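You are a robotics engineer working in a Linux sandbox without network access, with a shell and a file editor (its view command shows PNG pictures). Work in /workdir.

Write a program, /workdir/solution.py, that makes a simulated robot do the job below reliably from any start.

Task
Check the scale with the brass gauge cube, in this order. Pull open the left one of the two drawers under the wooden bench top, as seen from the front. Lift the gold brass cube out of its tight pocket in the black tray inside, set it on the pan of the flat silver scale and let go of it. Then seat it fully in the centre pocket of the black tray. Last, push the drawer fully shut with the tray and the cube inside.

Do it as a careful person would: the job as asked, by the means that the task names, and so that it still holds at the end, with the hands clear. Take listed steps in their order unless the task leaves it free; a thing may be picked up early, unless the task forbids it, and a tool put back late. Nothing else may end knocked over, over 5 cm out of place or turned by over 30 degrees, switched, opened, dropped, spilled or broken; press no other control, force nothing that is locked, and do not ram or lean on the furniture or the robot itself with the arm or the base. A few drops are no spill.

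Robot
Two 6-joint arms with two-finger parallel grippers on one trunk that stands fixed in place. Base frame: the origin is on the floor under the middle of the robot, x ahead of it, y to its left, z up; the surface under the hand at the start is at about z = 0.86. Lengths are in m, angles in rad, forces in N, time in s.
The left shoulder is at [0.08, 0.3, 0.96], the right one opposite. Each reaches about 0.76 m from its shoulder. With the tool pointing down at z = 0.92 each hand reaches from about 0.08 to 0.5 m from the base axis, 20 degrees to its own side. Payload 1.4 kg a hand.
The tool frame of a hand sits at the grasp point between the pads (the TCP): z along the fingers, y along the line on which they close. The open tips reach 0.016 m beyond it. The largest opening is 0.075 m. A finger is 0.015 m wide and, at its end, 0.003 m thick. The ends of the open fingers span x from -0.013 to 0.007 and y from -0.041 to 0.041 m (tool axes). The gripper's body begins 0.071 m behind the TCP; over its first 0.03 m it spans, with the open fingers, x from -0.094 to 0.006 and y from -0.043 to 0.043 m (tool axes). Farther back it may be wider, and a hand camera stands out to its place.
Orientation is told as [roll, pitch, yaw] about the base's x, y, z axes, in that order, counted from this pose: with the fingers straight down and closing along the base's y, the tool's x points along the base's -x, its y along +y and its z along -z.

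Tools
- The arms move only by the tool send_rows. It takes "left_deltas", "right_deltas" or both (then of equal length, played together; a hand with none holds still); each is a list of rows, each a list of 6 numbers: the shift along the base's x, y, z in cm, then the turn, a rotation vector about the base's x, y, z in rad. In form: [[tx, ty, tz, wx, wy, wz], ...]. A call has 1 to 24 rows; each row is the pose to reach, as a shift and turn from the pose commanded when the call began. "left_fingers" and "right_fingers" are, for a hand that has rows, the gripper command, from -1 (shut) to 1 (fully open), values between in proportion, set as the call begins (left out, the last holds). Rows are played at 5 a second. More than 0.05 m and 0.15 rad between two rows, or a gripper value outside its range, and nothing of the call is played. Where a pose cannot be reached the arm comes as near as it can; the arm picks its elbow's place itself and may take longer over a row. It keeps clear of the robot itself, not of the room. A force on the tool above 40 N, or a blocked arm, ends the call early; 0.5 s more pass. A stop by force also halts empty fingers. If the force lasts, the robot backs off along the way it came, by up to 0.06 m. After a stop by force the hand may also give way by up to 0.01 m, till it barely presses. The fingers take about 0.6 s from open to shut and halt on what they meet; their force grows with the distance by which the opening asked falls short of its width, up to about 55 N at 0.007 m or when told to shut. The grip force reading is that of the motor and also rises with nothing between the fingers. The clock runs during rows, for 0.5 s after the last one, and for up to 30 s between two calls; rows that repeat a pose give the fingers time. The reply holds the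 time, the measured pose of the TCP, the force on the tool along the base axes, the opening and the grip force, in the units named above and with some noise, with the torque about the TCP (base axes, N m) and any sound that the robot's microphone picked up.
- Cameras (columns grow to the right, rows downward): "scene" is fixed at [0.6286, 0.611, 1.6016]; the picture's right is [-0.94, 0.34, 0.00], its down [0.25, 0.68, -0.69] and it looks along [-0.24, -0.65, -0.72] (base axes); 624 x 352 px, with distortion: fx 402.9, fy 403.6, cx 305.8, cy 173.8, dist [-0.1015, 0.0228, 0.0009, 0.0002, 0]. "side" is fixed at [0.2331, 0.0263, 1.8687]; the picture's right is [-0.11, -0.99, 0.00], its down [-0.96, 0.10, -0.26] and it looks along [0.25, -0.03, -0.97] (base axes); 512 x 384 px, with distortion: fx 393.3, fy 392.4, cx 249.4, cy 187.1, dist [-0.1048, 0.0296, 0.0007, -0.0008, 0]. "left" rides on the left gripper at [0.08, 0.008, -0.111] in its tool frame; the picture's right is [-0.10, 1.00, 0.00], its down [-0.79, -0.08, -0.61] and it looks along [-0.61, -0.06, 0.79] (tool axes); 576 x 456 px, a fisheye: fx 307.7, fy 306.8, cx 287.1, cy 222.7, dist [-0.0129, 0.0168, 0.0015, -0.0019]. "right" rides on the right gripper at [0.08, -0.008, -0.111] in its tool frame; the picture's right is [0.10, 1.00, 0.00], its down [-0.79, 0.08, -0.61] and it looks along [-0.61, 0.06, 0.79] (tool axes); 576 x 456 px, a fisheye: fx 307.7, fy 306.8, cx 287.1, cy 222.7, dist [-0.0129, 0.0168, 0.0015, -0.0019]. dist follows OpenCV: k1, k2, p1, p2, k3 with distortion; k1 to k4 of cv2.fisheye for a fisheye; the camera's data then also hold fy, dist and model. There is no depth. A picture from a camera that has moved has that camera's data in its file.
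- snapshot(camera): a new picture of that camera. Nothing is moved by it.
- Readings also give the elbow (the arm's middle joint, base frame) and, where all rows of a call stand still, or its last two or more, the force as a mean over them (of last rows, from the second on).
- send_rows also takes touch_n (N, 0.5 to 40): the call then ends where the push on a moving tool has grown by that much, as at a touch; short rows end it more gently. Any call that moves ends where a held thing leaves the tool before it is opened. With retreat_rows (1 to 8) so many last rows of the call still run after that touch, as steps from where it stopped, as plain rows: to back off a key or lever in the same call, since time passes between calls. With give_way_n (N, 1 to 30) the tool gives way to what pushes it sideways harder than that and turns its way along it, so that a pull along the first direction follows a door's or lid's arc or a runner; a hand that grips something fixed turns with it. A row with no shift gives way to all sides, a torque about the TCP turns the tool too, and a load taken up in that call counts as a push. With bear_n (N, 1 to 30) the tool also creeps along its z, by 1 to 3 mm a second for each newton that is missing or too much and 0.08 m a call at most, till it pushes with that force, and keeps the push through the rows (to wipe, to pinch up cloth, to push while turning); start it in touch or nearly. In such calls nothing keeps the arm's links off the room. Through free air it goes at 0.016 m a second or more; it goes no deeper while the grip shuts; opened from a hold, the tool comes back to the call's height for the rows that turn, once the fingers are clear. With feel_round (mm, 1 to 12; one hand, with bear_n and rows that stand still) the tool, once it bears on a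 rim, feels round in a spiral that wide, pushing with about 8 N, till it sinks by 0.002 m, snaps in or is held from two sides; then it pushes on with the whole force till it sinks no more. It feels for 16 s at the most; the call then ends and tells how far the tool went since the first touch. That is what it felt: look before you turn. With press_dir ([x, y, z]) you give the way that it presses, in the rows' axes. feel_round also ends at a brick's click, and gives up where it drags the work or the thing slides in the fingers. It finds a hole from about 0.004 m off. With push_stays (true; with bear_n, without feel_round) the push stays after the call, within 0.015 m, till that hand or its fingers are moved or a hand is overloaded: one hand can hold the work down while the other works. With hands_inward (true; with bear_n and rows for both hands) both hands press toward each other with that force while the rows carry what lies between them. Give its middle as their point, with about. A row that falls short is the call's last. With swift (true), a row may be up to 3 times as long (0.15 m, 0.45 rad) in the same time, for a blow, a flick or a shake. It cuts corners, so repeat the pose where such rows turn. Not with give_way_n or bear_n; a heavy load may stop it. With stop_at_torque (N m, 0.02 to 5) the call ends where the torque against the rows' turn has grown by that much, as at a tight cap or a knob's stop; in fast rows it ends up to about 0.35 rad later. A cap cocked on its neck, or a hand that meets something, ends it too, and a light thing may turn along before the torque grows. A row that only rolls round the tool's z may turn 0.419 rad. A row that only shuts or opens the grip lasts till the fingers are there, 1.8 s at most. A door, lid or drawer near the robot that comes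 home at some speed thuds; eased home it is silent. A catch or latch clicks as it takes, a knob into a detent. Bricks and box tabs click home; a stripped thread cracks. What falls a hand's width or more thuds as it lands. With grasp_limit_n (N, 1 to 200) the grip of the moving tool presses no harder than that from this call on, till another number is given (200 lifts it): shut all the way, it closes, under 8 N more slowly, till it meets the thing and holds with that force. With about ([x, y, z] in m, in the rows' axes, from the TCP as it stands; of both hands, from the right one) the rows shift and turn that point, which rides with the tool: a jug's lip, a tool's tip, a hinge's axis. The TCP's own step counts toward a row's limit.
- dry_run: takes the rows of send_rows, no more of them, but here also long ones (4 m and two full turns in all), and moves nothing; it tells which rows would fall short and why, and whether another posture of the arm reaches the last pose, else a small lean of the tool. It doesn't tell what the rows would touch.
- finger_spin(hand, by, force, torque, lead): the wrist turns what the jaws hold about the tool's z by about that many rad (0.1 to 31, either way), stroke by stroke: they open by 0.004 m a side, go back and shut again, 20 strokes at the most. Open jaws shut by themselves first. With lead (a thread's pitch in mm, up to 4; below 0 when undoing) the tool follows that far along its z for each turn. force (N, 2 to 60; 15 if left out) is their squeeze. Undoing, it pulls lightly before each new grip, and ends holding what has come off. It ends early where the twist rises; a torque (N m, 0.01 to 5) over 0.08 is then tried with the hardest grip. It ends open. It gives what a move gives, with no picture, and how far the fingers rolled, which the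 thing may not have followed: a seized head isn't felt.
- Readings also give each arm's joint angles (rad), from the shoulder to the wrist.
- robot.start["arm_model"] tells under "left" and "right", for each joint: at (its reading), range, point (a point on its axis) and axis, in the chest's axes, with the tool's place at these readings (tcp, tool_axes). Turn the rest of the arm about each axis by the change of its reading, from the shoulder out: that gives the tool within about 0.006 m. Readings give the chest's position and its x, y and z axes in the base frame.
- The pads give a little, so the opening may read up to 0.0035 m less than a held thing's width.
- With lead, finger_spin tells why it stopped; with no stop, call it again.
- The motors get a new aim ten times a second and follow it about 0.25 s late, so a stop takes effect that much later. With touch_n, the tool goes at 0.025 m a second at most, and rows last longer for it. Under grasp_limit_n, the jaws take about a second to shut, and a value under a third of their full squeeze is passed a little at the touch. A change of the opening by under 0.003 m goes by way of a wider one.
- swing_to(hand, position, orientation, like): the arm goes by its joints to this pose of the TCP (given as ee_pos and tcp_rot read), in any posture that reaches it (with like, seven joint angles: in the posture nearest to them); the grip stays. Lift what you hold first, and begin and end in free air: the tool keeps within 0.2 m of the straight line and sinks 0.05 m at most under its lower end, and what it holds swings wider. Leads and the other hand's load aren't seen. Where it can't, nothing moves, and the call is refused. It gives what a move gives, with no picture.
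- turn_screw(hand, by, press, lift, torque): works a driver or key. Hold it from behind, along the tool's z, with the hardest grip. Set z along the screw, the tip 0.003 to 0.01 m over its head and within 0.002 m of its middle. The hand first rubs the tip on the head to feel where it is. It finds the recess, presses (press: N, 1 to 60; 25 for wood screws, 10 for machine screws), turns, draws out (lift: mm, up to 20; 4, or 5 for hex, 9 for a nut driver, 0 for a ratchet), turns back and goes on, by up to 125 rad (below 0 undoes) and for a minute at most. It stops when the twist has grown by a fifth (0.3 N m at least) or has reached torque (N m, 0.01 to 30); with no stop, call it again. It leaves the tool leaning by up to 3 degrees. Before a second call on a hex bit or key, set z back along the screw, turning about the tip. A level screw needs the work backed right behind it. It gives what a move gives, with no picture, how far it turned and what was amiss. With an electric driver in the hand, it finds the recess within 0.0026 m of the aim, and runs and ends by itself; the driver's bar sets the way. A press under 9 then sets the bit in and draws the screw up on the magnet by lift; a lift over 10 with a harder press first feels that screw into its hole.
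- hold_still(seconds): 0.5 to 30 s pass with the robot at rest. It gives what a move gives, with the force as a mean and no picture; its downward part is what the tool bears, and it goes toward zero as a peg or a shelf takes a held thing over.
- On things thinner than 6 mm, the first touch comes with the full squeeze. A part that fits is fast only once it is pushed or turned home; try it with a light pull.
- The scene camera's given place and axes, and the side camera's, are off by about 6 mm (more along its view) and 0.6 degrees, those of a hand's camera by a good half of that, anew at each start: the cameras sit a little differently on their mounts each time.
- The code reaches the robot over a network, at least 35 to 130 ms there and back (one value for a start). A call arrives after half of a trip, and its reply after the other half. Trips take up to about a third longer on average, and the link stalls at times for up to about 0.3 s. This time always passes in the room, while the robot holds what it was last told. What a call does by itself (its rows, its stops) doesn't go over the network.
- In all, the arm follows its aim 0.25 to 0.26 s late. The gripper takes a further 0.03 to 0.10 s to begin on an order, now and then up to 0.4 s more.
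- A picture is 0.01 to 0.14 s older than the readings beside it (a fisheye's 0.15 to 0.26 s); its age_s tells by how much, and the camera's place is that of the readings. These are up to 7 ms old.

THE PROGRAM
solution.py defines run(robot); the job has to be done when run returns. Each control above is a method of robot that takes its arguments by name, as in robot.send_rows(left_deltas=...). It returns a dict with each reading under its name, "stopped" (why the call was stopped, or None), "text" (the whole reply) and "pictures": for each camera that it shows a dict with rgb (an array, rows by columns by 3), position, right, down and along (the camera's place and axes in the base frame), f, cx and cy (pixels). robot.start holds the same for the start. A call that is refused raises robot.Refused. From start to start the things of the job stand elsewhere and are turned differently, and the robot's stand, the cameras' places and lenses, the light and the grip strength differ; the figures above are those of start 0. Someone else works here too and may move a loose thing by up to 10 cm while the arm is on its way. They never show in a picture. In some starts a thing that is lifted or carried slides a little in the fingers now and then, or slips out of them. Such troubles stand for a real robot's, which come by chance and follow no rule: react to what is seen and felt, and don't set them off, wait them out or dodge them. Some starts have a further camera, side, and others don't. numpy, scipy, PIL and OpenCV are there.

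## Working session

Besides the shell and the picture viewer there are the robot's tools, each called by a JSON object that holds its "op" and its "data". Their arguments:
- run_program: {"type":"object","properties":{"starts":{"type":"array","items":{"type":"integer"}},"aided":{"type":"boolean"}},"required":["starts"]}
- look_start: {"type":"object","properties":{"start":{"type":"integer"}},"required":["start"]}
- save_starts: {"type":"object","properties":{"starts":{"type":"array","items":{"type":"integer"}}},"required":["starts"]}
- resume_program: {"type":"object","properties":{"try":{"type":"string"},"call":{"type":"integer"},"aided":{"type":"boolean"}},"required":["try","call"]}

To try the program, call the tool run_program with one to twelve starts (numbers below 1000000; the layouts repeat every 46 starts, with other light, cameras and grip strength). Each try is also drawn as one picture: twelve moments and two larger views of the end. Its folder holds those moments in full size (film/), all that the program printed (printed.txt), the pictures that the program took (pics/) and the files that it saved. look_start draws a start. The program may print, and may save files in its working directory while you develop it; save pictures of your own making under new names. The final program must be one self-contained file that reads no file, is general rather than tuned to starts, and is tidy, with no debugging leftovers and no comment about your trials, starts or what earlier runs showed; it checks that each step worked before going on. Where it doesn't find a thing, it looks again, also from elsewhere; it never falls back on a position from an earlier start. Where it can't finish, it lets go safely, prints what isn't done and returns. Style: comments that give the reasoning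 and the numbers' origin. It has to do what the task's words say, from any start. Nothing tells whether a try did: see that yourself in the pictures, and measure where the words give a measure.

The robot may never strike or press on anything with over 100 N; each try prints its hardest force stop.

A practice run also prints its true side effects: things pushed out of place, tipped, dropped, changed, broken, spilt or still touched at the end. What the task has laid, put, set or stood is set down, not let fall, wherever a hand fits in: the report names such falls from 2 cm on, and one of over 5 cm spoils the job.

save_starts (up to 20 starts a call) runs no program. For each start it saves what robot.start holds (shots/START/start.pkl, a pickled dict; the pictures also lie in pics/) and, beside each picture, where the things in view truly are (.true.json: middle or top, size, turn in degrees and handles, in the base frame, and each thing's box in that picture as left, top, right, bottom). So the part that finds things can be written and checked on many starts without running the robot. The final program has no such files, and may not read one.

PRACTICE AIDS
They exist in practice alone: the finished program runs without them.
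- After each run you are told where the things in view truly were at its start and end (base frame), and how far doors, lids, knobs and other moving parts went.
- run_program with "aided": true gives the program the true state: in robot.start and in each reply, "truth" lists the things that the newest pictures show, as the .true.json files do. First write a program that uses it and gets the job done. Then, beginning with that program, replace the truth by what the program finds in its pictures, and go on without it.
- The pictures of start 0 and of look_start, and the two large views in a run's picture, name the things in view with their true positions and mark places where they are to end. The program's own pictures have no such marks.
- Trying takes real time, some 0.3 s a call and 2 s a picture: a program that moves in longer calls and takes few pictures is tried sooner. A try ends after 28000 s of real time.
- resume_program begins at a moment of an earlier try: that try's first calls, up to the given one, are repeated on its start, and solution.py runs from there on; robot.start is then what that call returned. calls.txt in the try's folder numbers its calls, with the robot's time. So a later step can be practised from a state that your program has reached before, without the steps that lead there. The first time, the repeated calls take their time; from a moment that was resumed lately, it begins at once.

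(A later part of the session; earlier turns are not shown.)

```bash
cd /workdir && cat src/80_job.py src/90_run.py
```

```text
# ---------------------------------------------------------------------------
# The job
# ---------------------------------------------------------------------------

LEAST_HELD_GAP = 0.018   # the pads give 0.0035 m; under this the cube is not between them
LEAST_EYE_HEIGHT = 0.03  # over a surface; from lower down it is seen too flat to measure on
LEAST_OPENING = 0.2      # of the drawer, for a hand to work between its front and the top


class Job:
    def __init__(self, robot):
        self.robot, self.room = robot, Room()
        self.arms = [Arm(robot, side, self.room) for side in SIGN]
        self.holder = None  # the arm that holds the cube
        self.held = None    # and the cube's pose in that tool's frame
        self.last_site = TRAY_TOP * UP  # where the cube was last seen or handled
        self.random = np.random.default_rng(0)
        self.missed = []    # arm and heading of the approaches that have failed in a row

    def persist(self, step, tries):
        """Run a step until it reports success, getting clear after each setback."""
        for _ in range(tries):
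            try:
                if step():
                    return
                last = "it was not seen to have worked"
            except Trouble as trouble:
                last = trouble
                print(f"Setback: {trouble}.")
                self.get_clear()
        raise Trouble(last)

    def get_clear(self):
        if self.holder is not None and self.holder.gap < LEAST_HELD_GAP:
            self.last_site, self.holder, self.missed = self.holder.tool.p, None, []
        self.room.cube = None
        for arm in self.arms:
            if not arm.parked and self.room.clearance(arm, arm.joints, arm.gap) < 0.03:
                if arm is not self.holder:
                    arm.grip(WORK_GAP)
                arm.withdraw(0.05)

    def let_go(self):
        """Put down what is held, right where it is, and fold the arms away."""
        arm = self.holder
        if arm is not None:
            arm.press(-UP, 3, 0.3)
            arm.grip(WORK_GAP, 6)
            self.holder = None
            arm.withdraw(0.08)
        for arm in self.arms:
            arm.park()

    # ----- Looking -----

    def look(self, arm):
        view = arm.look()
        if arm is self.holder:
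            self.check_hold()
            self.follow_slip(view)
            view.hide((view.tool @ self.held).place(corners([-CUBE / 2] * 3, [CUBE / 2] * 3)), 4)
        return view

    def follow_slip(self, view):
        """Note where the cube now sits in the fingers.  Between the pads it can only pivot."""
        cube = find_cube(view, view.tool @ self.held, 0.035, (DEG, 5 * DEG, DEG))
        if cube is not None:
            self.note_hold(view.tool, cube)

    def note_hold(self, tool, cube):
        held = tool.inverse() @ cube
        self.held = Pose(held.p, pointing(0, grip_tilt(held)).T)

    def check_hold(self):
        if self.holder.gap < LEAST_HELD_GAP:
            raise Trouble("the cube has slipped out of the fingers")

    def spot_cube(self, view, guess, span, lean, doubt, yaws=(0,)):
        """The pose of the standing cube, if it shows within span of guess.
        doubt is how well the view's height is known."""
        cube = find_cube(view, guess, span, lean, yaws)
        if cube is None:
            return None
        # Its range follows from its size and from the height it stands at: weigh the two.
        sight, error = unit(cube.p - view.eye), 0.02 * np.linalg.norm(cube.p - view.eye)
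        above = cube.p[2] - CUBE / 2 - self.room.stand_near(guess.p).footing(cube.p)
        self.last_site = cube.p
        return cube.shifted(-sight * above * sight[2] / (sight[2] ** 2 + (doubt / error) ** 2))

    def spot_stand(self, arm, view, stand, guess, span):
        """The pose of the tray or the scale, if it shows within span of guess.  The readings
        tell the hand's height to 0.02 m, so a fit that needs more than that is a false one."""
        seen = stand.find(view, guess, span)
        if seen is not None and abs(stand.top + seen.local(view.tool.p)[2] - arm.pose.p[2]) < 0.028:
            return seen
        return None

    def locate(self, arm, view, stand, seen):
        """Note where the tray or the scale was seen, measured from the bench's own edges."""
        from_tool = view.tool.inverse() @ seen
        register_level(view, seen, stand.top)
        register_top(view, 0.9)  # a part of that edge leaves shift and turn confused
        if stand is self.room.tray:
            register_walls(view, self.room.opening)
        stand.put(view.tool @ from_tool)
        arm.adopt(view.tool)
        apart = arm.bench.p - arm.other.bench.p  # up to 0.012 m of it may be that arm's own error
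        arm.other.bench = arm.other.bench.shifted(apart - np.clip(apart, -0.012, 0.012))

    def face(self, target, range_, tilt, unlike=None):
        """Bring the better placed hand to a view of target; gives that arm."""
        (_, pose), arm = min(((vantage(arm, target, range_, tilt * DEG, unlike), arm)
                              for arm in ([self.holder] if self.holder else self.arms)),
                             key=lambda offer: offer[0][0] + 0.3 * offer[1].parked)
        arm.other.park()
        arm.travel(arm.reading(pose), None if self.holder else FULL_GAP, self.holder is not None)
        return arm

    def survey(self, target, range_, tilt, again=True):
        """Look at target from some way off, for the tray or the scale and for the cube.
        Gives the view."""
        room, stand = self.room, self.room.stand_near(target)
        arm = self.face(target, range_, tilt)
        view, seen, bulk = self.look(arm), None, corners(*stand.boxes[0])
        if stand.lost:
            seen = self.spot_stand(arm, view, stand, upright([*target[:2], stand.top]), 0.22)
            if again and seen is not None and not view.covers(seen.place(bulk)):
                return self.survey(np.array([*seen.p[:2], stand.top]), range_, tilt, False)
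        elif view.covers(stand.pose.place(bulk)):
            seen = self.spot_stand(arm, view, stand, stand.pose, 0.14)
        if seen is not None:
            self.locate(arm, view, stand, seen)
        if self.holder is None and room.cube is None:
            room.cube = self.spot_cube(view, upright([*target[:2], stand.foot + CUBE / 2]), 0.45,
                                       (DEG, DEG, 15 * DEG), 0.02 if seen is None else 0.002,
                                       (0, 30, 60))
        return view

    def find_missing(self):
        """Look from one place after another until the tray, the scale and the cube are known."""
        room = self.room
        middle = (PANEL_BACK - room.opening) / 2 + 0.02
        lookouts = {  # x and y of the target, range, tilt
            room.tray: [(middle, -0.08, 0.38, 10), (middle, 0.15, 0.38, 25), (middle, -0.2, 0.3, 0),
                        (0.02, -0.1, 0.35, 45), (0.02, 0.15, 0.35, 45)],
            room.scale: [(0.13, -0.1, 0.33, 35), (0.13, 0.2, 0.42, 40), (0.13, -0.4, 0.42, 40)]}
        for stand, places in lookouts.items():
            if stand.pose is not None:  # first where it was last seen
                places.insert(0, (*stand.pose.p[:2], 0.3, places[0][3]))
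            for x, y, range_, tilt in places:
                if stand.lost:
                    self.survey(np.array([x, y, stand.top]), range_, tilt)
            if stand.lost:
                raise Trouble(f"the {stand.name} does not show")
        # A lost cube is looked for ever further from where it was last, at spots not yet seen.
        spots = room.open_spots()
        for _ in range(10):
            if room.cube or self.holder or not len(spots):
                break
            away = np.linalg.norm((spots - self.last_site) * [1, 1, 0.2], axis=1)
            target = spots[np.argmin(away)]
            view = self.survey(target, 0.33, 15 if target[2] < SLAB_BOTTOM else 35)
            seen = (room.in_sight(view.eye, spots) & (sample(view.free, view.project(spots)) > 0)
                    & (np.linalg.norm(spots - view.eye, axis=1) < 0.5) & (spots[:, 2] == target[2]))
            spots = spots[~seen & (np.linalg.norm(spots - target, axis=1) > 0.06)]
        if not (room.cube or self.holder):
            raise Trouble("the cube does not show")

    def take_bearings(self, arm, near, arrived=False):
        """Look, at work near this place, and set the arm's reckoning right by the tray or the
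        scale.  Gives the view, and how well its height is known."""
        view, stand = self.look(arm), self.room.stand_near(near)
        away = np.linalg.norm(near - stand.pose.p)
        # Once the hand is low beside it, the tray is seen too flat and small to improve on that.
        if (view.eye[2] - stand.top < LEAST_EYE_HEIGHT or (away > 0.1 and not arrived)
                or not (view.covers(stand.pose.p) and self.room.in_sight(view.eye, stand.pose.p))):
            return view, 0.005
        seen = self.spot_stand(arm, view, stand, stand.pose, 0.14 if arrived else 0)
        if seen is None:
            if arrived and away < 0.1:
                stand.lost = True
                raise Trouble(f"the {stand.name} is not where it was")
            return view, 0.01
        bench = squared(seen, stand.pose) @ stand.pose.inverse()
        drift = bench.local(view.tool.p) - view.tool.p
        if np.linalg.norm(drift[:2]) > 0.025 or abs(bench.yaw) > 8 * DEG:  # more than readings err
            self.locate(arm, view, stand, seen)
            raise Trouble(f"the {stand.name} has been moved")
        view.refer_to(bench)
        arm.adopt(view.tool)
        return view, 0.001 + 0.03 * away  # 2 degrees of lean

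    # ----- The drawer -----

    def survey_bench(self):
        """Find the bench's front and, along it, the drawer next to its left end."""
        left = self.arms[0]
        bench = register_roughly(View(self.robot.snapshot(camera="scene")["pictures"]["scene"]))
        for arm in self.arms:
            if arm.pose.p[2] < 1:
                arm.line(arm.aim.shifted(0.12 * UP), step=0.04)
        for swivel in np.array([0, 25, -25, -50]) * DEG:
            heading = swivel + (bench.yaw if bench else 0)
            lookout = Pose(np.array([0.3, 0.3, 1.08]), pointing(heading, 45 * DEG))
            left.travel(left.within_reach(lookout))
            view = left.look()
            view.refer_to(view.tool @ left.pose.inverse() @ (bench or ORIGIN))
            # The fixed camera knows the front's line better than a hand's does.
            front = bench or register_roughly(view)
            if front and register_left_end(view) and register_handle(view, 0.12):
                # The handle lies where the line of sight to it meets the front.
                reckoned = front.inverse() @ left.pose @ view.tool.inverse()
                eye, handle = reckoned.place([view.eye, HANDLE_HEIGHT * UP])
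                along = eye[1] + (handle[1] - eye[1]) * eye[0] / (eye[0] - handle[0])
                for arm in self.arms:
                    arm.bench = front @ upright(along * LEFTWARD)
                return
        raise Trouble("the bench's left drawer does not show")

    def sight_handle(self, arm, span):
        """Set the arm's reckoning right by the drawer's front; gives the shift along that."""
        view, was = arm.look(), arm.tool
        if not (register_front(view) and register_handle(view, span)):
            raise Trouble("the handle does not show")
        arm.adopt(view.tool)
        return was.p[1] - view.tool.p[1]

    def face_handle(self):
        """Bring the better placed hand in front of the handle; gives it and its way out."""
        for _ in range(4):
            (_, way), arm = max(((plan_pull(arm), arm) for arm in self.arms), key=lambda x: x[0][0])
            if not way:
                break
            arm.other.park()
            arm.travel(arm.reading(way[0].shifted(-0.1 * way[0].R[:, 2])), HANDLE_GAP)
            aside = self.sight_handle(arm, 0.15)
            other = arm.other.bench  # that arm has errors of its own, but needs the handle's place
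            arm.other.bench = other @ upright(other.local(arm.bench.p) * LEFTWARD)
            if abs(aside) < 0.03:
                return arm, way
        raise Trouble("the handle is out of reach")

    def open_drawer(self):
        room = self.room
        if room.opening > 0.02:  # left ajar by an earlier pull; the handle is found with it shut
            self.shut_drawer()
        self.survey_bench()
        arm, way = self.face_handle()
        inward, outward = way[0].R[:, 2], -arm.bench.R[:, 0]
        try:
            arm.settle(arm.reading(way[0].shifted(-0.05 * inward)), 0.004)
            self.sight_handle(arm, 0.012)
            arm.settle(arm.reading(way[0].shifted(-0.03 * inward)), 0.004)
            arm.settle(arm.reading(way[0]), 0.004, step=0.005)
            arm.grip(0, 8, grasp_limit_n=20)
            if not 0.007 < arm.gap < 0.02:  # the bar is 0.012 m thick
                raise Trouble("the fingers missed the handle")
            start = arm.pose.p
            arm.adopt(Pose(way[0].p, arm.tool.R))
            if arm.follow([arm.reading(pose) for pose in way[:2] + way[2:-2:2] + way[-2:]]):
                arm.haul(arm.pose.p + outward * (arm.tool.p[0] - way[-1].p[0]))
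            # The soft wrist stretches, so the drawer trails the reading by about a centimetre.
            room.slide_to(max((arm.pose.p - start) @ outward - 0.01, 0))
            if arm.gap < 0.007 or room.opening < LEAST_OPENING:
                raise Trouble("the drawer did not come out with the hand")
        finally:
            arm.grip(0.035)
            arm.line(arm.aim.shifted(-0.05 * arm.aim.R[:, 2]))
        return True

    def slide_drawer(self, to):
        """Move the open drawer by its rim."""
        room = self.room
        (cost, way), arm = min(((plan_slide(arm, to), arm) for arm in self.arms),
                               key=lambda x: x[0][0])
        if cost > OUT_OF_THE_QUESTION:
            raise Trouble("the drawer's rim is out of reach")
        arm.other.park()
        arm.travel(arm.reading(way[0]), FULL_GAP)
        try:
            arm.settle(arm.reading(way[1].shifted(-0.008 * UP)), 0.004)
            arm.grip(0, 8, grasp_limit_n=30)
            if not 0.002 < arm.gap < 0.025:  # the walls are 0.004 m thick, the panel 0.02 m
                raise Trouble("the fingers missed the drawer's rim")
            start, inward = arm.pose.p, arm.bench.R[:, 0]
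            arm.haul(start + (room.opening - to) * inward)
            room.slide_to(room.opening + (start - arm.pose.p) @ inward)
        finally:
            arm.grip(FULL_GAP)
            arm.line(arm.aim.shifted(0.06 * UP))

    def shut_drawer(self):
        room = self.room
        for opening in room.opening * np.linspace(1, 0.5, 6):
            # Reckon with the drawer standing 0.015 m further out than is thought.
            (cost, way), arm = min(((plan_push(arm, opening + 0.015), arm) for arm in self.arms),
                                   key=lambda x: x[0][0] + 0.3 * x[1].parked)
            if cost < 12:
                break
        else:
            raise Trouble("the drawer's front is out of reach")
        if opening < room.opening:
            self.slide_drawer(opening - 0.02)
        arm.other.park()
        inward = arm.bench.R[:, 0]
        arm.travel(arm.reading(way[0]), 0.0)
        if not arm.line(arm.reading(way[1]), step=0.01):
            room.slide_to(min(room.opening + 0.03, DRAWER_TRAVEL))
            raise Trouble("the hand was stopped as it came down in front of the drawer")
        arm.clicks = 0
        try:
            # The last 0.03 m go by force, so that the drawer comes home without being rammed.
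            way[-1] = way[-1].shifted(-0.03 * FORWARD)
            if arm.line(*map(arm.reading, way[2:]), step=0.008):
                for _ in range(3):
                    if not arm.clicks:
                        arm.press(inward, 8)
            if not arm.clicks:
                raise Trouble("the drawer's catch was not heard to take")
            arm.press(inward, 3)  # the catch takes a few millimetres before the end
        finally:
            room.slide_to(0.0 if arm.clicks else max(PANEL_FRONT - arm.tool.place(TIP)[0], 0))
            arm.line(arm.pose.shifted(-(0.1 if arm.clicks else 0.02) * inward))
        return True

    # ----- The cube -----

    def shunning(self, arm, sites):
        """A cost, by [site, face, tilt], for headings at which this arm has just failed."""
        return sum(5 * (abs(wrapped(sites.headings[..., None] - heading)) < 30 * DEG)
                   for failed, heading in self.missed if failed is arm)

    def best_grip(self, weighed):
        """(cost, arm, the cube's pose as aimed at, tilt) of the grip that suits what is to follow.
        That pose has its x along the heading."""
        room, cube = self.room, self.room.cube
        # In the tray the jaws may close off the cube's middle, to keep off a neighbour.
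        # Elsewhere they may close somewhat askew: they square the cube up.
        if distance(room.tray.pose.local(cube.p), TRAY) < 0:
            changes = [ORIGIN] + [upright(0.008 * out) for out, _ in SIDES]
        else:
            changes = [upright((0, 0, 0), skew) for skew in np.arange(-24, 25, 8) * DEG]
        here = Sites(room, [cube @ change for change in changes])
        amiss = np.array([[[(change.yaw / (5 * DEG)) ** 2 + (change.p @ out / 0.004) ** 2
                            + (change.p @ along / 0.001) ** 2] for out, along in SIDES]
                          for change in changes])
        costs = (here.taking(destinations(room, weighed)) + amiss
                 + crowding(room.tray.pose, cube, *here.tools))
        for index, arm in enumerate(self.arms):
            costs[index] += 0.3 * arm.parked + self.shunning(arm, here)
        index, site, face, tilt = cheapest(costs)
        return (costs.min(), self.arms[index],
                upright(here.cubes[site].p, here.headings[site, face]), TILTS[tilt])

    def make_room(self, weighed):
        """Move the drawer if the work is much easier at another opening."""
        room = self.room
        now, costs = room.opening, {}
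        # The arms disagree by a centimetre; the hopeful one at worst ends with a light touch.
        widest = max(widest_opening(arm.bench) for arm in self.arms) + 0.008
        for opening in np.maximum([now, widest, now - 0.05, now - 0.1], LEAST_OPENING):
            room.slide_to(opening)
            costs[opening] = self.best_grip(weighed)[0] + 5 * (opening != now)
        room.slide_to(now)
        best = min(costs, key=costs.get)
        if abs(best - now) > 0.012:
            self.slide_drawer(best)
            room.cube, room.tray.lost = None, True
            self.find_missing()

    def pick(self, weighed):
        room = self.room
        cost, arm, aim, tilt = self.best_grip(weighed)
        if cost > 12:
            self.make_room(weighed)
            cost, arm, aim, tilt = self.best_grip(weighed)
        if cost > OUT_OF_THE_QUESTION:
            raise Trouble("no grip on the cube is within reach")
        self.missed.append((arm, aim.yaw))
        cube, room.cube = squared(room.cube, aim), None
        goal = Pose(*gripping(aim.p, aim.yaw, tilt))
        shift, skew, planned = aim.p - cube.p, wrapped(aim.yaw - cube.yaw), cube.yaw
        arm.other.park()
        arm.travel(arm.reading(goal.shifted(STAND_OFF * backing(goal.R))), WORK_GAP)
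        for count, back in enumerate((0.06, 0.025, 0, 0, 0)):
            view, doubt = self.take_bearings(arm, cube.p, count == 0)
            # Where part of the cube may be hidden, the bearings alone lead to it.
            foot = cube.p + corners((-0.02, -0.02, -CUBE / 2), (0.02, 0.02, -CUBE / 2))
            if view.eye[2] > foot[0, 2] + LEAST_EYE_HEIGHT and room.in_sight(view.eye, foot).all():
                # Flat views tell the cube's turn badly; only steeper ones may change the heading.
                steep = tilt < 38 * DEG
                lean = np.array([1, 1, 12 if steep else 4]) * DEG
                seen = self.spot_cube(view, cube, 0.05, lean, doubt)
                if seen is not None:
                    cube = upright(seen.p, seen.yaw if steep else planned)
                elif back:  # at the last, from low down, another cube may hide it
                    raise Trouble("the cube is not where it was")
                if abs(wrapped(cube.yaw - planned)) > 20 * DEG:
                    raise Trouble("the cube has been turned")
            goal = Pose(*gripping(cube.p + shift, cube.yaw + skew, tilt))
            goal = arm.reading(goal.shifted(back * backing(goal.R)))
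            if not back and np.linalg.norm((goal.p - arm.pose.p) / [0.0055, 0.0055, 0.004]) < 1:
                break
            if (not arm.settle(goal, 0.003 + back / 10)
                    or (not back and arm.pose.p[2] - goal.p[2] > CUBE / 2)):
                raise Trouble("the hand was stopped on its way to the cube")
        arm.grip(0, 8, grasp_limit_n=40)
        if not LEAST_HELD_GAP < arm.gap < CUBE + 0.003:
            raise Trouble("the fingers did not close squarely on the cube")
        if arm.pose.p[2] - goal.p[2] > (CUBE - TIP_RISE) / 2:  # a stuck joint may give late
            raise Trouble("the fingers have only the top of the cube")
        self.holder, self.missed = arm, []
        self.note_hold(arm.tool, upright(cube.p, cube.yaw + skew))
        arm.lift(0.008)  # out of its pocket, if it is in one
        arm.nudge(arm.pose.shifted(0.02 * UP))
        self.check_hold()
        arm.withdraw(0.045)
        self.look(arm)

    def land(self, cube, exact=False):
        """Bring the held cube to this pose by eye, looking from ever nearer, until it bears.
        Only for an exact slant does the tool make up for the cube's pivoting in the fingers."""
        arm, planned = self.holder, (cube @ self.held.inverse()).R

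        def carrying(offset):
            R = (cube @ self.held.inverse()).R if exact else planned
            return arm.reading(Pose(cube.p + offset - R @ self.held.p, R))

        arm.travel(carrying(STAND_OFF * backing(planned)), loaded=True)
        for count, offset in enumerate((0.05 * backing(planned), 0.025 * UP, 0.01 * UP)):
            self.take_bearings(arm, cube.p, count == 0)
            goal = carrying(offset)
            if not arm.settle(goal, 0.003 if count else 0.006):
                self.check_hold()
                raise Trouble("the hand was stopped on its way with the cube")
            if np.linalg.norm((goal.p - arm.pose.p)[:2]) > 0.015:  # friction leaves 0.005 m
                raise Trouble("the cube's place has turned out to be beyond reach")
        arm.press(-UP, 4)

    def release(self, place):
        """Let go of the cube at this place, back off, and see how it stands."""
        self.check_hold()
        arm, self.holder, self.missed = self.holder, None, []
        self.last_site = place.p
        arm.grip(WORK_GAP, 6)
        arm.lift(0.01)  # the fingertips may have sunk onto the surface, and must not drag it
        arm.withdraw(0.09)
        view, doubt = self.take_bearings(arm, place.p)
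        self.room.cube = self.spot_cube(view, place, 0.04, (DEG, DEG, 4 * DEG), doubt)

    def seat(self, place, slant):
        """Bring the held cube into the pocket.  Its play, 0.0015 m, is less than the arm can
        be steered to.  So one corner of the cube goes in first, and slides into a corner of
        the pocket; let go there, it rocks flat.  Gives the place, which the loose tray takes
        along as it gives way."""
        arm, tray = self.holder, self.room.tray
        tools = [tipped(place, slant, side) @ self.held.inverse() for side in (1, -1)]
        side = (1, -1)[np.argmin(strain(arm, *map(np.array, zip(*tools)), WORK_GAP))]
        signs = np.array([-np.sign(slant), side, 0])
        # The corner comes down 0.008 m from the pocket's walls, so that it cannot miss.
        self.land(tipped(place, slant, side).shifted(-0.0065 * place.R @ signs), exact=True)
        arm.line(arm.aim.shifted(0.004 * UP))  # the lighter it bears, the less it drags the tray
        for _ in range(6):
            before = arm.bench
            _, doubt = self.take_bearings(arm, place.p)
            # Here a drift of the bearings is the tray's own.
            drift = before.local(arm.bench.p) * [1, 1, 0]
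            arm.bench = arm.bench.shifted(-before.R @ drift)
            tray.pose, place = tray.pose.shifted(drift), place.shifted(drift)
            corner = place.local((arm.tool @ self.held).place(CUBE / 2 * (signs - UP)))
            if corner[2] + CUBE / 2 - doubt > POCKET_DEPTH / 2:
                raise Trouble("the cube's corner is not in the pocket")
            # Once it meets one wall, a slanting push would only drag the tray along.
            gaps = (POCKET_SIDE / 2 + doubt - corner * signs) * abs(signs)
            if gaps.max() < 0.0035:
                break
            arm.shove(arm.bench.R @ place.R * signs, gaps * (gaps > 0.003))
        return place

    def on_pan(self):
        cube = self.room.scale.pose.local(self.room.cube.p)
        return np.all(abs(cube - PAN_MIDDLE)[:2] < PAN_SIZE / 2 - CUBE / 2) and cube[2] > 0

    def in_pocket(self):
        """Whether the cube is seen, from two sides, to sit flat in the centre pocket."""
        place = pocket(self.room.tray.pose)
        if np.linalg.norm(self.room.cube.p - place.p) > POCKET_PITCH / 2:
            return False
        # Glints may mislead from some sides, so no two inspections use the same ones.
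        views, heading = [], self.random.uniform(0, np.pi)
        for _ in range(2):
            view, doubt = self.take_bearings(self.face(place.p, 0.2, 30, heading), place.p, True)
            if doubt >= 0.005:
                raise Trouble("the centre pocket does not show")
            views.append(view)
            heading = np.arctan2(*(place.p - view.eye)[1::-1])
        return is_seated(views, place)

    def set_down(self, weighed):
        """Set the held cube down at the best next site."""
        room, arm = self.room, self.holder
        onward = destinations(room, weighed)
        costs = [sites.setting(self.arms.index(arm), grip_tilt(self.held))
                 + self.shunning(arm, sites) for sites in onward]
        choice = np.argmin([cost.min() for cost in costs])
        sites, (site, face, tilt) = onward[choice], cheapest(costs[choice])
        if costs[choice].min() > OUT_OF_THE_QUESTION:
            raise Trouble("no place to set the cube down is within reach")
        place = upright(sites.cubes[site].p, sites.headings[site, face])
        slant = TILTS[tilt] - grip_tilt(self.held)
        self.missed.append((arm, place.yaw))
        if sites.exact:
            place = self.seat(place, slant)
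        else:
            self.land(tipped(place, slant))
        self.release(place)

    def move_cube(self, weighed):
        """Take the cube one leg on, to the pan or, once it is weighed, to the centre pocket.
        Tells whether it is seen to stand there, with the hand clear."""
        self.find_missing()
        if self.holder is None:
            if weighed and self.in_pocket():
                return True
            self.pick(weighed)
        self.set_down(weighed)
        self.find_missing()
        return not weighed and self.on_pan()


def run(robot):
    job = Job(robot)
    steps = [("open the left drawer", job.open_drawer, 4),
             ("set the cube on the scale", lambda: job.move_cube(weighed=False), 12),
             ("seat the cube in the centre pocket", lambda: job.move_cube(weighed=True), 16),
             ("shut the drawer", job.shut_drawer, 3)]
    try:
        while steps:
            job.persist(*steps[0][1:])
            print(f"Done: {steps.pop(0)[0]}.")
    except Trouble as trouble:
        print(f"Not done, since {trouble}: " + "; ".join(step[0] for step in steps) + ".")
    try:
        job.let_go()
    except Trouble as trouble:
        print(f"The arms are not folded away: {trouble}.")
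```

```bash
cd /workdir && cat src/36_bench.py src/40_arm.py src/50_room.py
```

```text
def register_roughly(view):
    """By the longest edge of wood that faces the robot, for a view told in the base frame.
    Gives the bench's frame, whose origin is not yet at the handle; or None."""
    tool = view.tool
    slab = edge((BENCH_EDGE, -0.7, 0.843), (BENCH_EDGE, 0.7, 0.843), (1, 0, 0.5), 0.25, 70)
    ahead = np.arange(0.25, 0.95, 0.01)[:, None] * FORWARD
    bench, score = slide_edges(view, view.wood, slab, ahead, np.arange(-80, 81, 2) * DEG,
                               0.02, ORIGIN.p)
    if score < 0.3:
        return None
    view.refer_to(bench)
    register_top(view, 0.2)
    return tool @ view.tool.inverse()


def register_left_end(view):
    """By the front of the top and that front's left end.  Tells whether they show."""
    view.refer_to(upright(view.eye * LEFTWARD))
    slab = edge((BENCH_EDGE, -0.6, SLAB_BOTTOM), (BENCH_EDGE, 0.6, SLAB_BOTTOM), UP, 0.08, 60)
    bench, score = slide_edges(view, view.warmth, slab, 3 * SHIFTS * UP,
                               np.arange(-12, 12.1, 1) * DEG, 0.008)
    along = np.arange(-1, 1, 0.005)
    pixels = view.project(bench.place(along[:, None] * LEFTWARD + [BENCH_EDGE, 0, 0.845]))
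    votes = np.sign(sample(view.warmth, pixels) - 0.08) * sample(view.free, pixels)
    end = np.argmax(np.cumsum(votes))  # the split with most wood on its right and least on its left
    view.refer_to(bench @ upright((0, along[end] - BENCH_LEFT_END, 0)))
    right, left = votes[max(end - 40, 0):end], votes[end + 1:end + 13]
    return score > 0.4 and right.sum() > 25 and left.sum() < -8


def front_edges(eye):
    """The long edges of the bench's front, seen from near the handle: where the dark grey
    begins and ends, the top of the wood, and its lower corner if the underside shows."""
    def slope(line):
        return (line[1] - eye[2]) / (line[0] - eye[0])

    corner = (BENCH_EDGE, SLAB_BOTTOM, UP)
    lines = [min((PANEL_FRONT, PANEL_BOTTOM, -UP), (RAIL_FRONT, RAIL_BOTTOM, -UP), key=slope),
             min((PANEL_FRONT, PANEL_TOP, UP), corner, key=slope)]
    if slope(corner) > slope(lines[1]) + 0.04:
        lines.append(corner)
    if eye[2] < BENCH_TOP:
        lines.append((BENCH_EDGE, BENCH_TOP, -UP))
    return np.vstack([edge((x, -0.2, z), (x, 0.2, z), rising, 0.25, 50) for x, z, rising in lines])


def register_front(view):
    """By the edges of the shut drawer's front, from near by.  Tells whether they show."""
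    bright = np.percentile(view.light, 80)
    image = view.wood + np.minimum(view.light, bright)
    not_grey = np.float32((view.light > bright - 0.3) | (view.warmth > 0.08))
    panel = np.array(list(itertools.product([PANEL_FRONT], np.linspace(-0.2, 0.2, 21),
                                            (0.7, 0.715, 0.73, 0.78))))

    def astray(points):
        """The share of the panel's points that miss the dark grey.  The shelf and the floor
        below have long edges too; this tells the panel from them."""
        return np.mean(sample(not_grey * view.free, view.project(points)), -1)

    shifts = np.array(list(itertools.product(np.arange(-0.05, 0.1, 0.004), [0],
                                             np.arange(-0.06, 0.061, 0.003))))
    shares = astray(panel + shifts[:, None])
    rough, _ = slide_edges(view, image, front_edges(view.eye), shifts[shares < shares.min() + 0.1],
                           np.arange(-6, 7, 3) * DEG, 0.003)
    middle = upright(HANDLE_HEIGHT * UP)

    def edges_from(eye):
        return front_edges(eye + middle.p) - np.r_[middle.p, np.zeros(8)]

    fits = [fit_edges(view, image, edges_from, start @ middle, (0.02, 0.001, 0.02), 3 * DEG, 48)
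            for start in (ORIGIN, rough)]
    pose, merit = max(((pose @ middle.inverse(), support - astray(pose.place(panel - middle.p)))
                       for pose, support in fits), key=lambda fit: fit[1])
    view.refer_to(pose)
    return merit > 0.45


def register_handle(view, span):
    """By the handle, looked for up to span along the front.  Tells whether it shows.
    The chrome's glints and dark streaks stand out from the plain panel around it."""
    busy = abs(view.light - cv2.GaussianBlur(view.light, (0, 0), 2))
    busy = cv2.GaussianBlur(np.minimum(busy, 0.1), (0, 0), 2)
    half = HANDLE_LENGTH / 2
    bow = np.vstack([np.linspace((0, -half, 0), (0, half, 0), 24),
                     *(np.linspace((0, y, 0), (PANEL_FRONT, y, 0), 6) for y in (-half, half))])
    beside = np.vstack([np.linspace((0, y + 0.015 * np.sign(y), 0), (0, 2 * y, 0), 12)
                        for y in (-half, half)])
    shifts = np.array(list(itertools.product([0], np.arange(-span, span, 0.003), SHIFTS[:, 0] / 2)))
    means = []
    for points in (bow, beside):
        pixels = view.project(points + shifts[:, None] + HANDLE_HEIGHT * UP)
        free = sample(view.free, pixels)
        means.append(np.sum(sample(busy, pixels) * free, 1)
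                     / np.maximum(free.sum(1), 0.8 * len(points)))
    best = np.argmax(means[0] - means[1])
    view.refer_to(upright(shifts[best]))
    return means[0][best] - means[1][best] > 0.02

# ---------------------------------------------------------------------------
# The arms' build (lengths and ranges from the robot's arm model)
# ---------------------------------------------------------------------------

SIGN = {"left": 1, "right": -1}
SHOULDER = {side: np.array([0.06, 0.3 * sign, 0.96]) for side, sign in SIGN.items()}
SHOULDER_OFFSET, UPPER_ARM, WRIST_LINK = 0.02, 0.264, 0.074
FOREARM, FOREARM_CRANK = np.hypot(0.245, 0.06), np.arctan2(0.06, 0.245)
WRIST_TO_TCP = np.array([0.044, 0, 0.1663])
# Joints: heading, lift, elbow bend, nod, sway, roll.
# With the elbow bent by under 0.3 rad, small moves take large swings of the joints and
# their friction reads as a large force; keeping that bend costs only 0.006 m of reach.
JOINT_LOW = np.array([-2.5, -1.535, 0.3, -1.535, -1.535, -2.059])
JOINT_HIGH = np.array([2.5, 2.059, 2.81, 1.535, 1.535, 2.059])
LONGEST_SPAN = (UPPER_ARM + FOREARM) * np.cos(JOINT_LOW[2] / 2)


def joints_for(side, P, R):
    """Joint angles for tool poses, and the room left: the angle to the nearest joint limit,
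    where a centimetre of spare reach counts as 0.2 rad.  Negative means out of reach."""
    wrist = P - R @ WRIST_TO_TCP - SHOULDER[side]
    heading = np.arctan2(wrist[..., 1], wrist[..., 0])
    M = about(2, -heading) @ R @ TOOL_DOWN
    pitch = np.arctan2(M[..., 0, 2], M[..., 2, 2])
    sway = -np.arcsin(np.clip(M[..., 1, 2], -1, 1))
    roll = np.arctan2(M[..., 1, 0], M[..., 1, 1])
    out = np.hypot(wrist[..., 0], wrist[..., 1]) - SHOULDER_OFFSET + WRIST_LINK * np.sin(pitch)
    up = wrist[..., 2] + WRIST_LINK * np.cos(pitch)
    span = np.hypot(out, up)
    bend = np.arccos(np.clip((span ** 2 - UPPER_ARM ** 2 - FOREARM ** 2)
                             / (2 * UPPER_ARM * FOREARM), -1, 1))
    lift = np.arctan2(out, up) - np.arctan2(FOREARM * np.sin(bend),
                                            UPPER_ARM + FOREARM * np.cos(bend))
    nod = wrapped(pitch - lift - bend - FOREARM_CRANK + np.pi)
    joints = np.stack([heading, lift, bend, nod, sway, roll], -1)
    room = np.minimum(joints - JOINT_LOW, JOINT_HIGH - joints)
    room[..., 2] = np.minimum(20 * (LONGEST_SPAN - span), JOINT_HIGH[2] - bend)
    return joints, room.min(-1)


def chain(side, joints):
    """Tool places and axes for joint angles, and points along the arm."""
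    heading, lift, bend, nod, sway, roll = np.moveaxis(joints, -1, 0)
    pitch = nod + lift + bend + FOREARM_CRANK - np.pi
    plane = about(2, heading)

    def way(angle):
        return plane[..., 0] * np.sin(angle)[..., None] + UP * np.cos(angle)[..., None]

    elbow = SHOULDER[side] + SHOULDER_OFFSET * plane[..., 0] + UPPER_ARM * way(lift)
    knuckle = elbow + FOREARM * way(lift + bend)
    wrist = knuckle - WRIST_LINK * way(pitch)
    motor = wrist + 0.06 * way(pitch + np.pi / 2)
    R = plane @ about(1, pitch) @ about(0, sway) @ about(2, roll) @ TOOL_DOWN
    along = [elbow + share * (knuckle - elbow) for share in (0, 0.25, 0.5, 0.75, 1)]
    return wrist + R @ WRIST_TO_TCP, R, np.stack(along + [wrist, motor], -2)


ARM_RADII = [0.05, 0.04, 0.04, 0.04, 0.05, 0.04, 0.04]
# Balls (x, y, z, radius) in the tool's frame that cover a finger (y from its pad; the
# first two are its tip), and the gripper's body with the camera on its stalk.
FINGER_BALLS = np.array([[0.003, 0.001, 0.012, 0.004], [-0.009, 0.001, 0.012, 0.004],
                         [-0.001, 0.005, -0.018, 0.008], [-0.026, 0.005, -0.02, 0.008],
                         [-0.004, 0.011, -0.046, 0.012], [-0.045, 0.011, -0.04, 0.012],
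                         [-0.08, 0.011, -0.049, 0.012]])
BODY_BALLS = np.array([[x, y, -0.078, 0.021] for x in (-0.014, -0.074) for y in (-0.026, 0.026)]
                      + [[-0.044, 0, z, 0.031] for z in (-0.105, -0.135)]
                      + [[x, 0, -0.117, 0.012] for x in (0.0, 0.03, 0.055)]
                      + [[0.085, 0, -0.118, 0.021]])
TIPS, FINGERS = 4, 2 * len(FINGER_BALLS)  # so many of an arm's balls come first


def balls(side, joints, gap, lean):
    """Middles and radii of balls that cover the arm at these joint readings, where the
    readings lean the hand by this much."""
    P, R, arm = chain(side, joints)
    fingers = (FINGER_BALLS + [0, gap / 2, 0, 0])[:, None] * [[1, 1, 1, 1], [1, -1, 1, 1]]
    hand = np.vstack([fingers.reshape(-1, 4), BODY_BALLS])
    middles = P[..., None, :] + hand[:, :3] @ np.swapaxes(R, -1, -2) @ lean
    return np.concatenate([middles, arm], -2), np.r_[hand[:, 3], ARM_RADII]


# ---------------------------------------------------------------------------
# Obstacles
# ---------------------------------------------------------------------------

# Boxes as (low corner, high corner).  The robot's own: shoulder beam, column and mast.
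BEAM_FRONT = 0.167
TRUNK = [((-0.07, -0.425, 0.81), (BEAM_FRONT, 0.425, 0.89)),
         ((-0.07, -0.07, 0), (0.07, 0.07, 0.81)), ((-0.06, -0.03, 0.89), (0.0, 0.03, 2.0))]
# The bench: its top, what is under it, the second drawer's handle, and the tall
# instruments along its back.
BENCH = [((BENCH_EDGE, -1.2, SLAB_BOTTOM), (0.8, BENCH_LEFT_END, BENCH_TOP)),
         ((PANEL_FRONT, -1.2, 0), (0.8, BENCH_LEFT_END, SLAB_BOTTOM)),
         ((-0.006, -0.78, 0.745), (PANEL_FRONT, -0.64, 0.77)),
         ((0.28, -1.2, BENCH_TOP), (0.8, BENCH_LEFT_END, 1.4))]
DRAWER = [((PANEL_FRONT, -0.35, PANEL_BOTTOM), (PANEL_BACK, 0.35, PANEL_TOP)),
          ((PANEL_BACK, -0.34, PANEL_BOTTOM), (0.55, -DRAWER_HALF_WIDTH, WALL_TOP)),
          ((PANEL_BACK, DRAWER_HALF_WIDTH, PANEL_BOTTOM), (0.55, 0.34, WALL_TOP)),
          ((PANEL_BACK, -0.34, PANEL_BOTTOM), (0.55, 0.34, DRAWER_FLOOR))]
HANDLE = [((-0.006, -0.07, 0.745), (PANEL_FRONT, 0.07, 0.77))]
# The tray is as high as the cubes in it, and the scale as its button.
TRAY = [((-TRAY_SIDE / 2, -TRAY_SIDE / 2, -TRAY_THICKNESS),
         (TRAY_SIDE / 2, TRAY_SIDE / 2, CUBE - POCKET_DEPTH))]
SCALE = [((-SCALE_SIZE[0] / 2, -SCALE_SIZE[1] / 2, BENCH_TOP - SCALE_TOP),
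          (SCALE_SIZE[0] / 2, SCALE_SIZE[1] / 2, 0.003))]


def distance(points, boxes):
    """From each point to the nearest box; negative inside one."""
    nearest = np.inf
    for low, high in boxes:
        x, y, z = (np.maximum(a - points[..., i], points[..., i] - b)
                   for i, (a, b) in enumerate(zip(low, high)))
        outside = np.sqrt(np.maximum(x, 0) ** 2 + np.maximum(y, 0) ** 2 + np.maximum(z, 0) ** 2)
        nearest = np.minimum(nearest, outside + np.minimum(np.maximum(np.maximum(x, y), z), 0))
    return nearest


def widest_opening(bench):
    """How far the drawer can come out before its front meets the robot's shoulder beam."""
    out = np.arange(0, DRAWER_TRAVEL - 0.005, 0.005)
    rim = np.linspace((PANEL_FRONT, -0.335, PANEL_TOP), (PANEL_FRONT, 0.335, PANEL_TOP), 15)
    free = bench.place(rim - out[:, None, None] * FORWARD)[..., 0].min(1) > BEAM_FRONT
    return out[max(np.cumprod(free).sum() - 1, 0)]


class Stand:
    """The tray or the scale: a flat thing for the cube to stand on, by which a hand also
    takes its bearings.  Its top, the cube's foot on it and the ground round it are heights."""

    def __init__(self, name, find, boxes, top, foot, ground):
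        self.name, self.find, self.boxes = name, find, boxes
        self.top, self.foot, self.ground = top, foot, ground
        self.pose, self.lost = None, True

    def put(self, pose):
        self.pose, self.lost = upright([*pose.p[:2], self.top], pose.yaw), False

    def footing(self, point):
        """The height at which a cube at this point stands."""
        if self.pose is not None and distance(self.pose.local(point) * [1, 1, 0], self.boxes) < 0:
            return self.foot
        return self.ground


class Room:
    """What is known of the workplace.  Places of things are kept in the bench's frame."""

    def __init__(self):
        self.opening = 0.0
        self.tray = Stand("tray", find_tray, TRAY, TRAY_TOP, TRAY_TOP - POCKET_DEPTH, DRAWER_FLOOR)
        self.scale = Stand("scale", find_scale, SCALE, SCALE_TOP, SCALE_TOP, BENCH_TOP)
        self.cube = None
        self.arms = []

    def stand_near(self, point):
        return self.scale if point[2] > SLAB_BOTTOM else self.tray

    def slide_to(self, opening):
        """Note a new opening of the drawer; what lies in it goes along."""
        by, self.opening = (self.opening - opening) * FORWARD, opening
        if self.tray.pose is not None:
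            self.tray.pose = self.tray.pose.shifted(by)
        if self.cube is not None and self.cube.p[2] < SLAB_BOTTOM:
            self.cube = self.cube.shifted(by)

    def clearance(self, arm, joints, gap, working=False, opening=None):
        """The least distance of the arm from anything, for each set of joint angles.
        At work, the fingertips may touch, and the fingers may go between the cubes."""
        middles, radii = balls(arm.side, joints, gap, arm.lean)
        on_bench = arm.bench.local(middles)
        opening = np.asarray(self.opening if opening is None else opening)
        in_drawer = on_bench + opening[..., None, None] * FORWARD
        # The controller keeps a centimetre or so from the trunk by itself.
        found = [distance(middles, TRUNK) - 0.01, distance(on_bench, BENCH + self.clutter()),
                 distance(in_drawer, DRAWER)]
        fine = [distance(in_drawer, HANDLE)]
        for stand, group in ((self.tray, fine), (self.scale, found)):
            if stand.pose is not None:
                group.append(distance(stand.pose.local(on_bench), stand.boxes))
        found = np.min(found, 0)
        first = FINGERS if working else 0
        found[..., first:] = np.minimum(found, np.min(fine, 0))[..., first:]
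        return (found - radii)[..., TIPS if working else 0:].min(-1)

    def clutter(self):
        """Hand tools up to 0.09 m high may lie on the top, except right beside the scale."""
        spans = [(-1.2, BENCH_LEFT_END)]
        if self.scale.pose is not None:
            middle = self.scale.pose.p[1]
            spans = [(-1.2, middle - 0.22), (middle + 0.33, BENCH_LEFT_END)]
        return [((0.0, low, BENCH_TOP), (0.8, high, BENCH_TOP + 0.09)) for low, high in spans]

    def in_sight(self, eye, points):
        """Whether points show from eye, past the drawer's rim and the edge of the top."""
        def at(height):
            share = (height - points[..., 2:]) / np.maximum((eye - points)[..., 2:], 1e-3)
            return points + np.clip(share, 0, 1) * (eye - points)

        return (points[..., 2] > SLAB_BOTTOM) | (
            (at(PANEL_TOP)[..., 0] > PANEL_BACK - self.opening)
            & (abs(at(WALL_TOP)[..., 1]) < DRAWER_HALF_WIDTH)
            & (np.maximum(at(SLAB_BOTTOM), at(BENCH_TOP))[..., 0] < BENCH_EDGE))

    def open_spots(self):
        """Places all over the drawer's floor and the front of the top, 0.04 m apart."""
        return np.array(
            [(x, y, DRAWER_FLOOR) for x in np.arange(PANEL_BACK - self.opening + 0.02, 0.08, 0.04)
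             for y in np.arange(-0.3, 0.31, 0.04)]
            + [(x, y, BENCH_TOP) for x in np.arange(0, 0.25, 0.04)
               for y in np.arange(-0.5, 0.31, 0.04)])

    def overhang(self, points):
        """How far points lie outside the ground plan of the open drawer and the top behind it."""
        side = DRAWER_HALF_WIDTH - 0.04
        plan = [((PANEL_BACK - self.opening + 0.04, -side, 0), (0.8, side, 2)),
                ((BENCH_EDGE + 0.04, -1.2, 0), (0.8, side, 2))]
        return np.maximum(distance(points, plan), 0)
```

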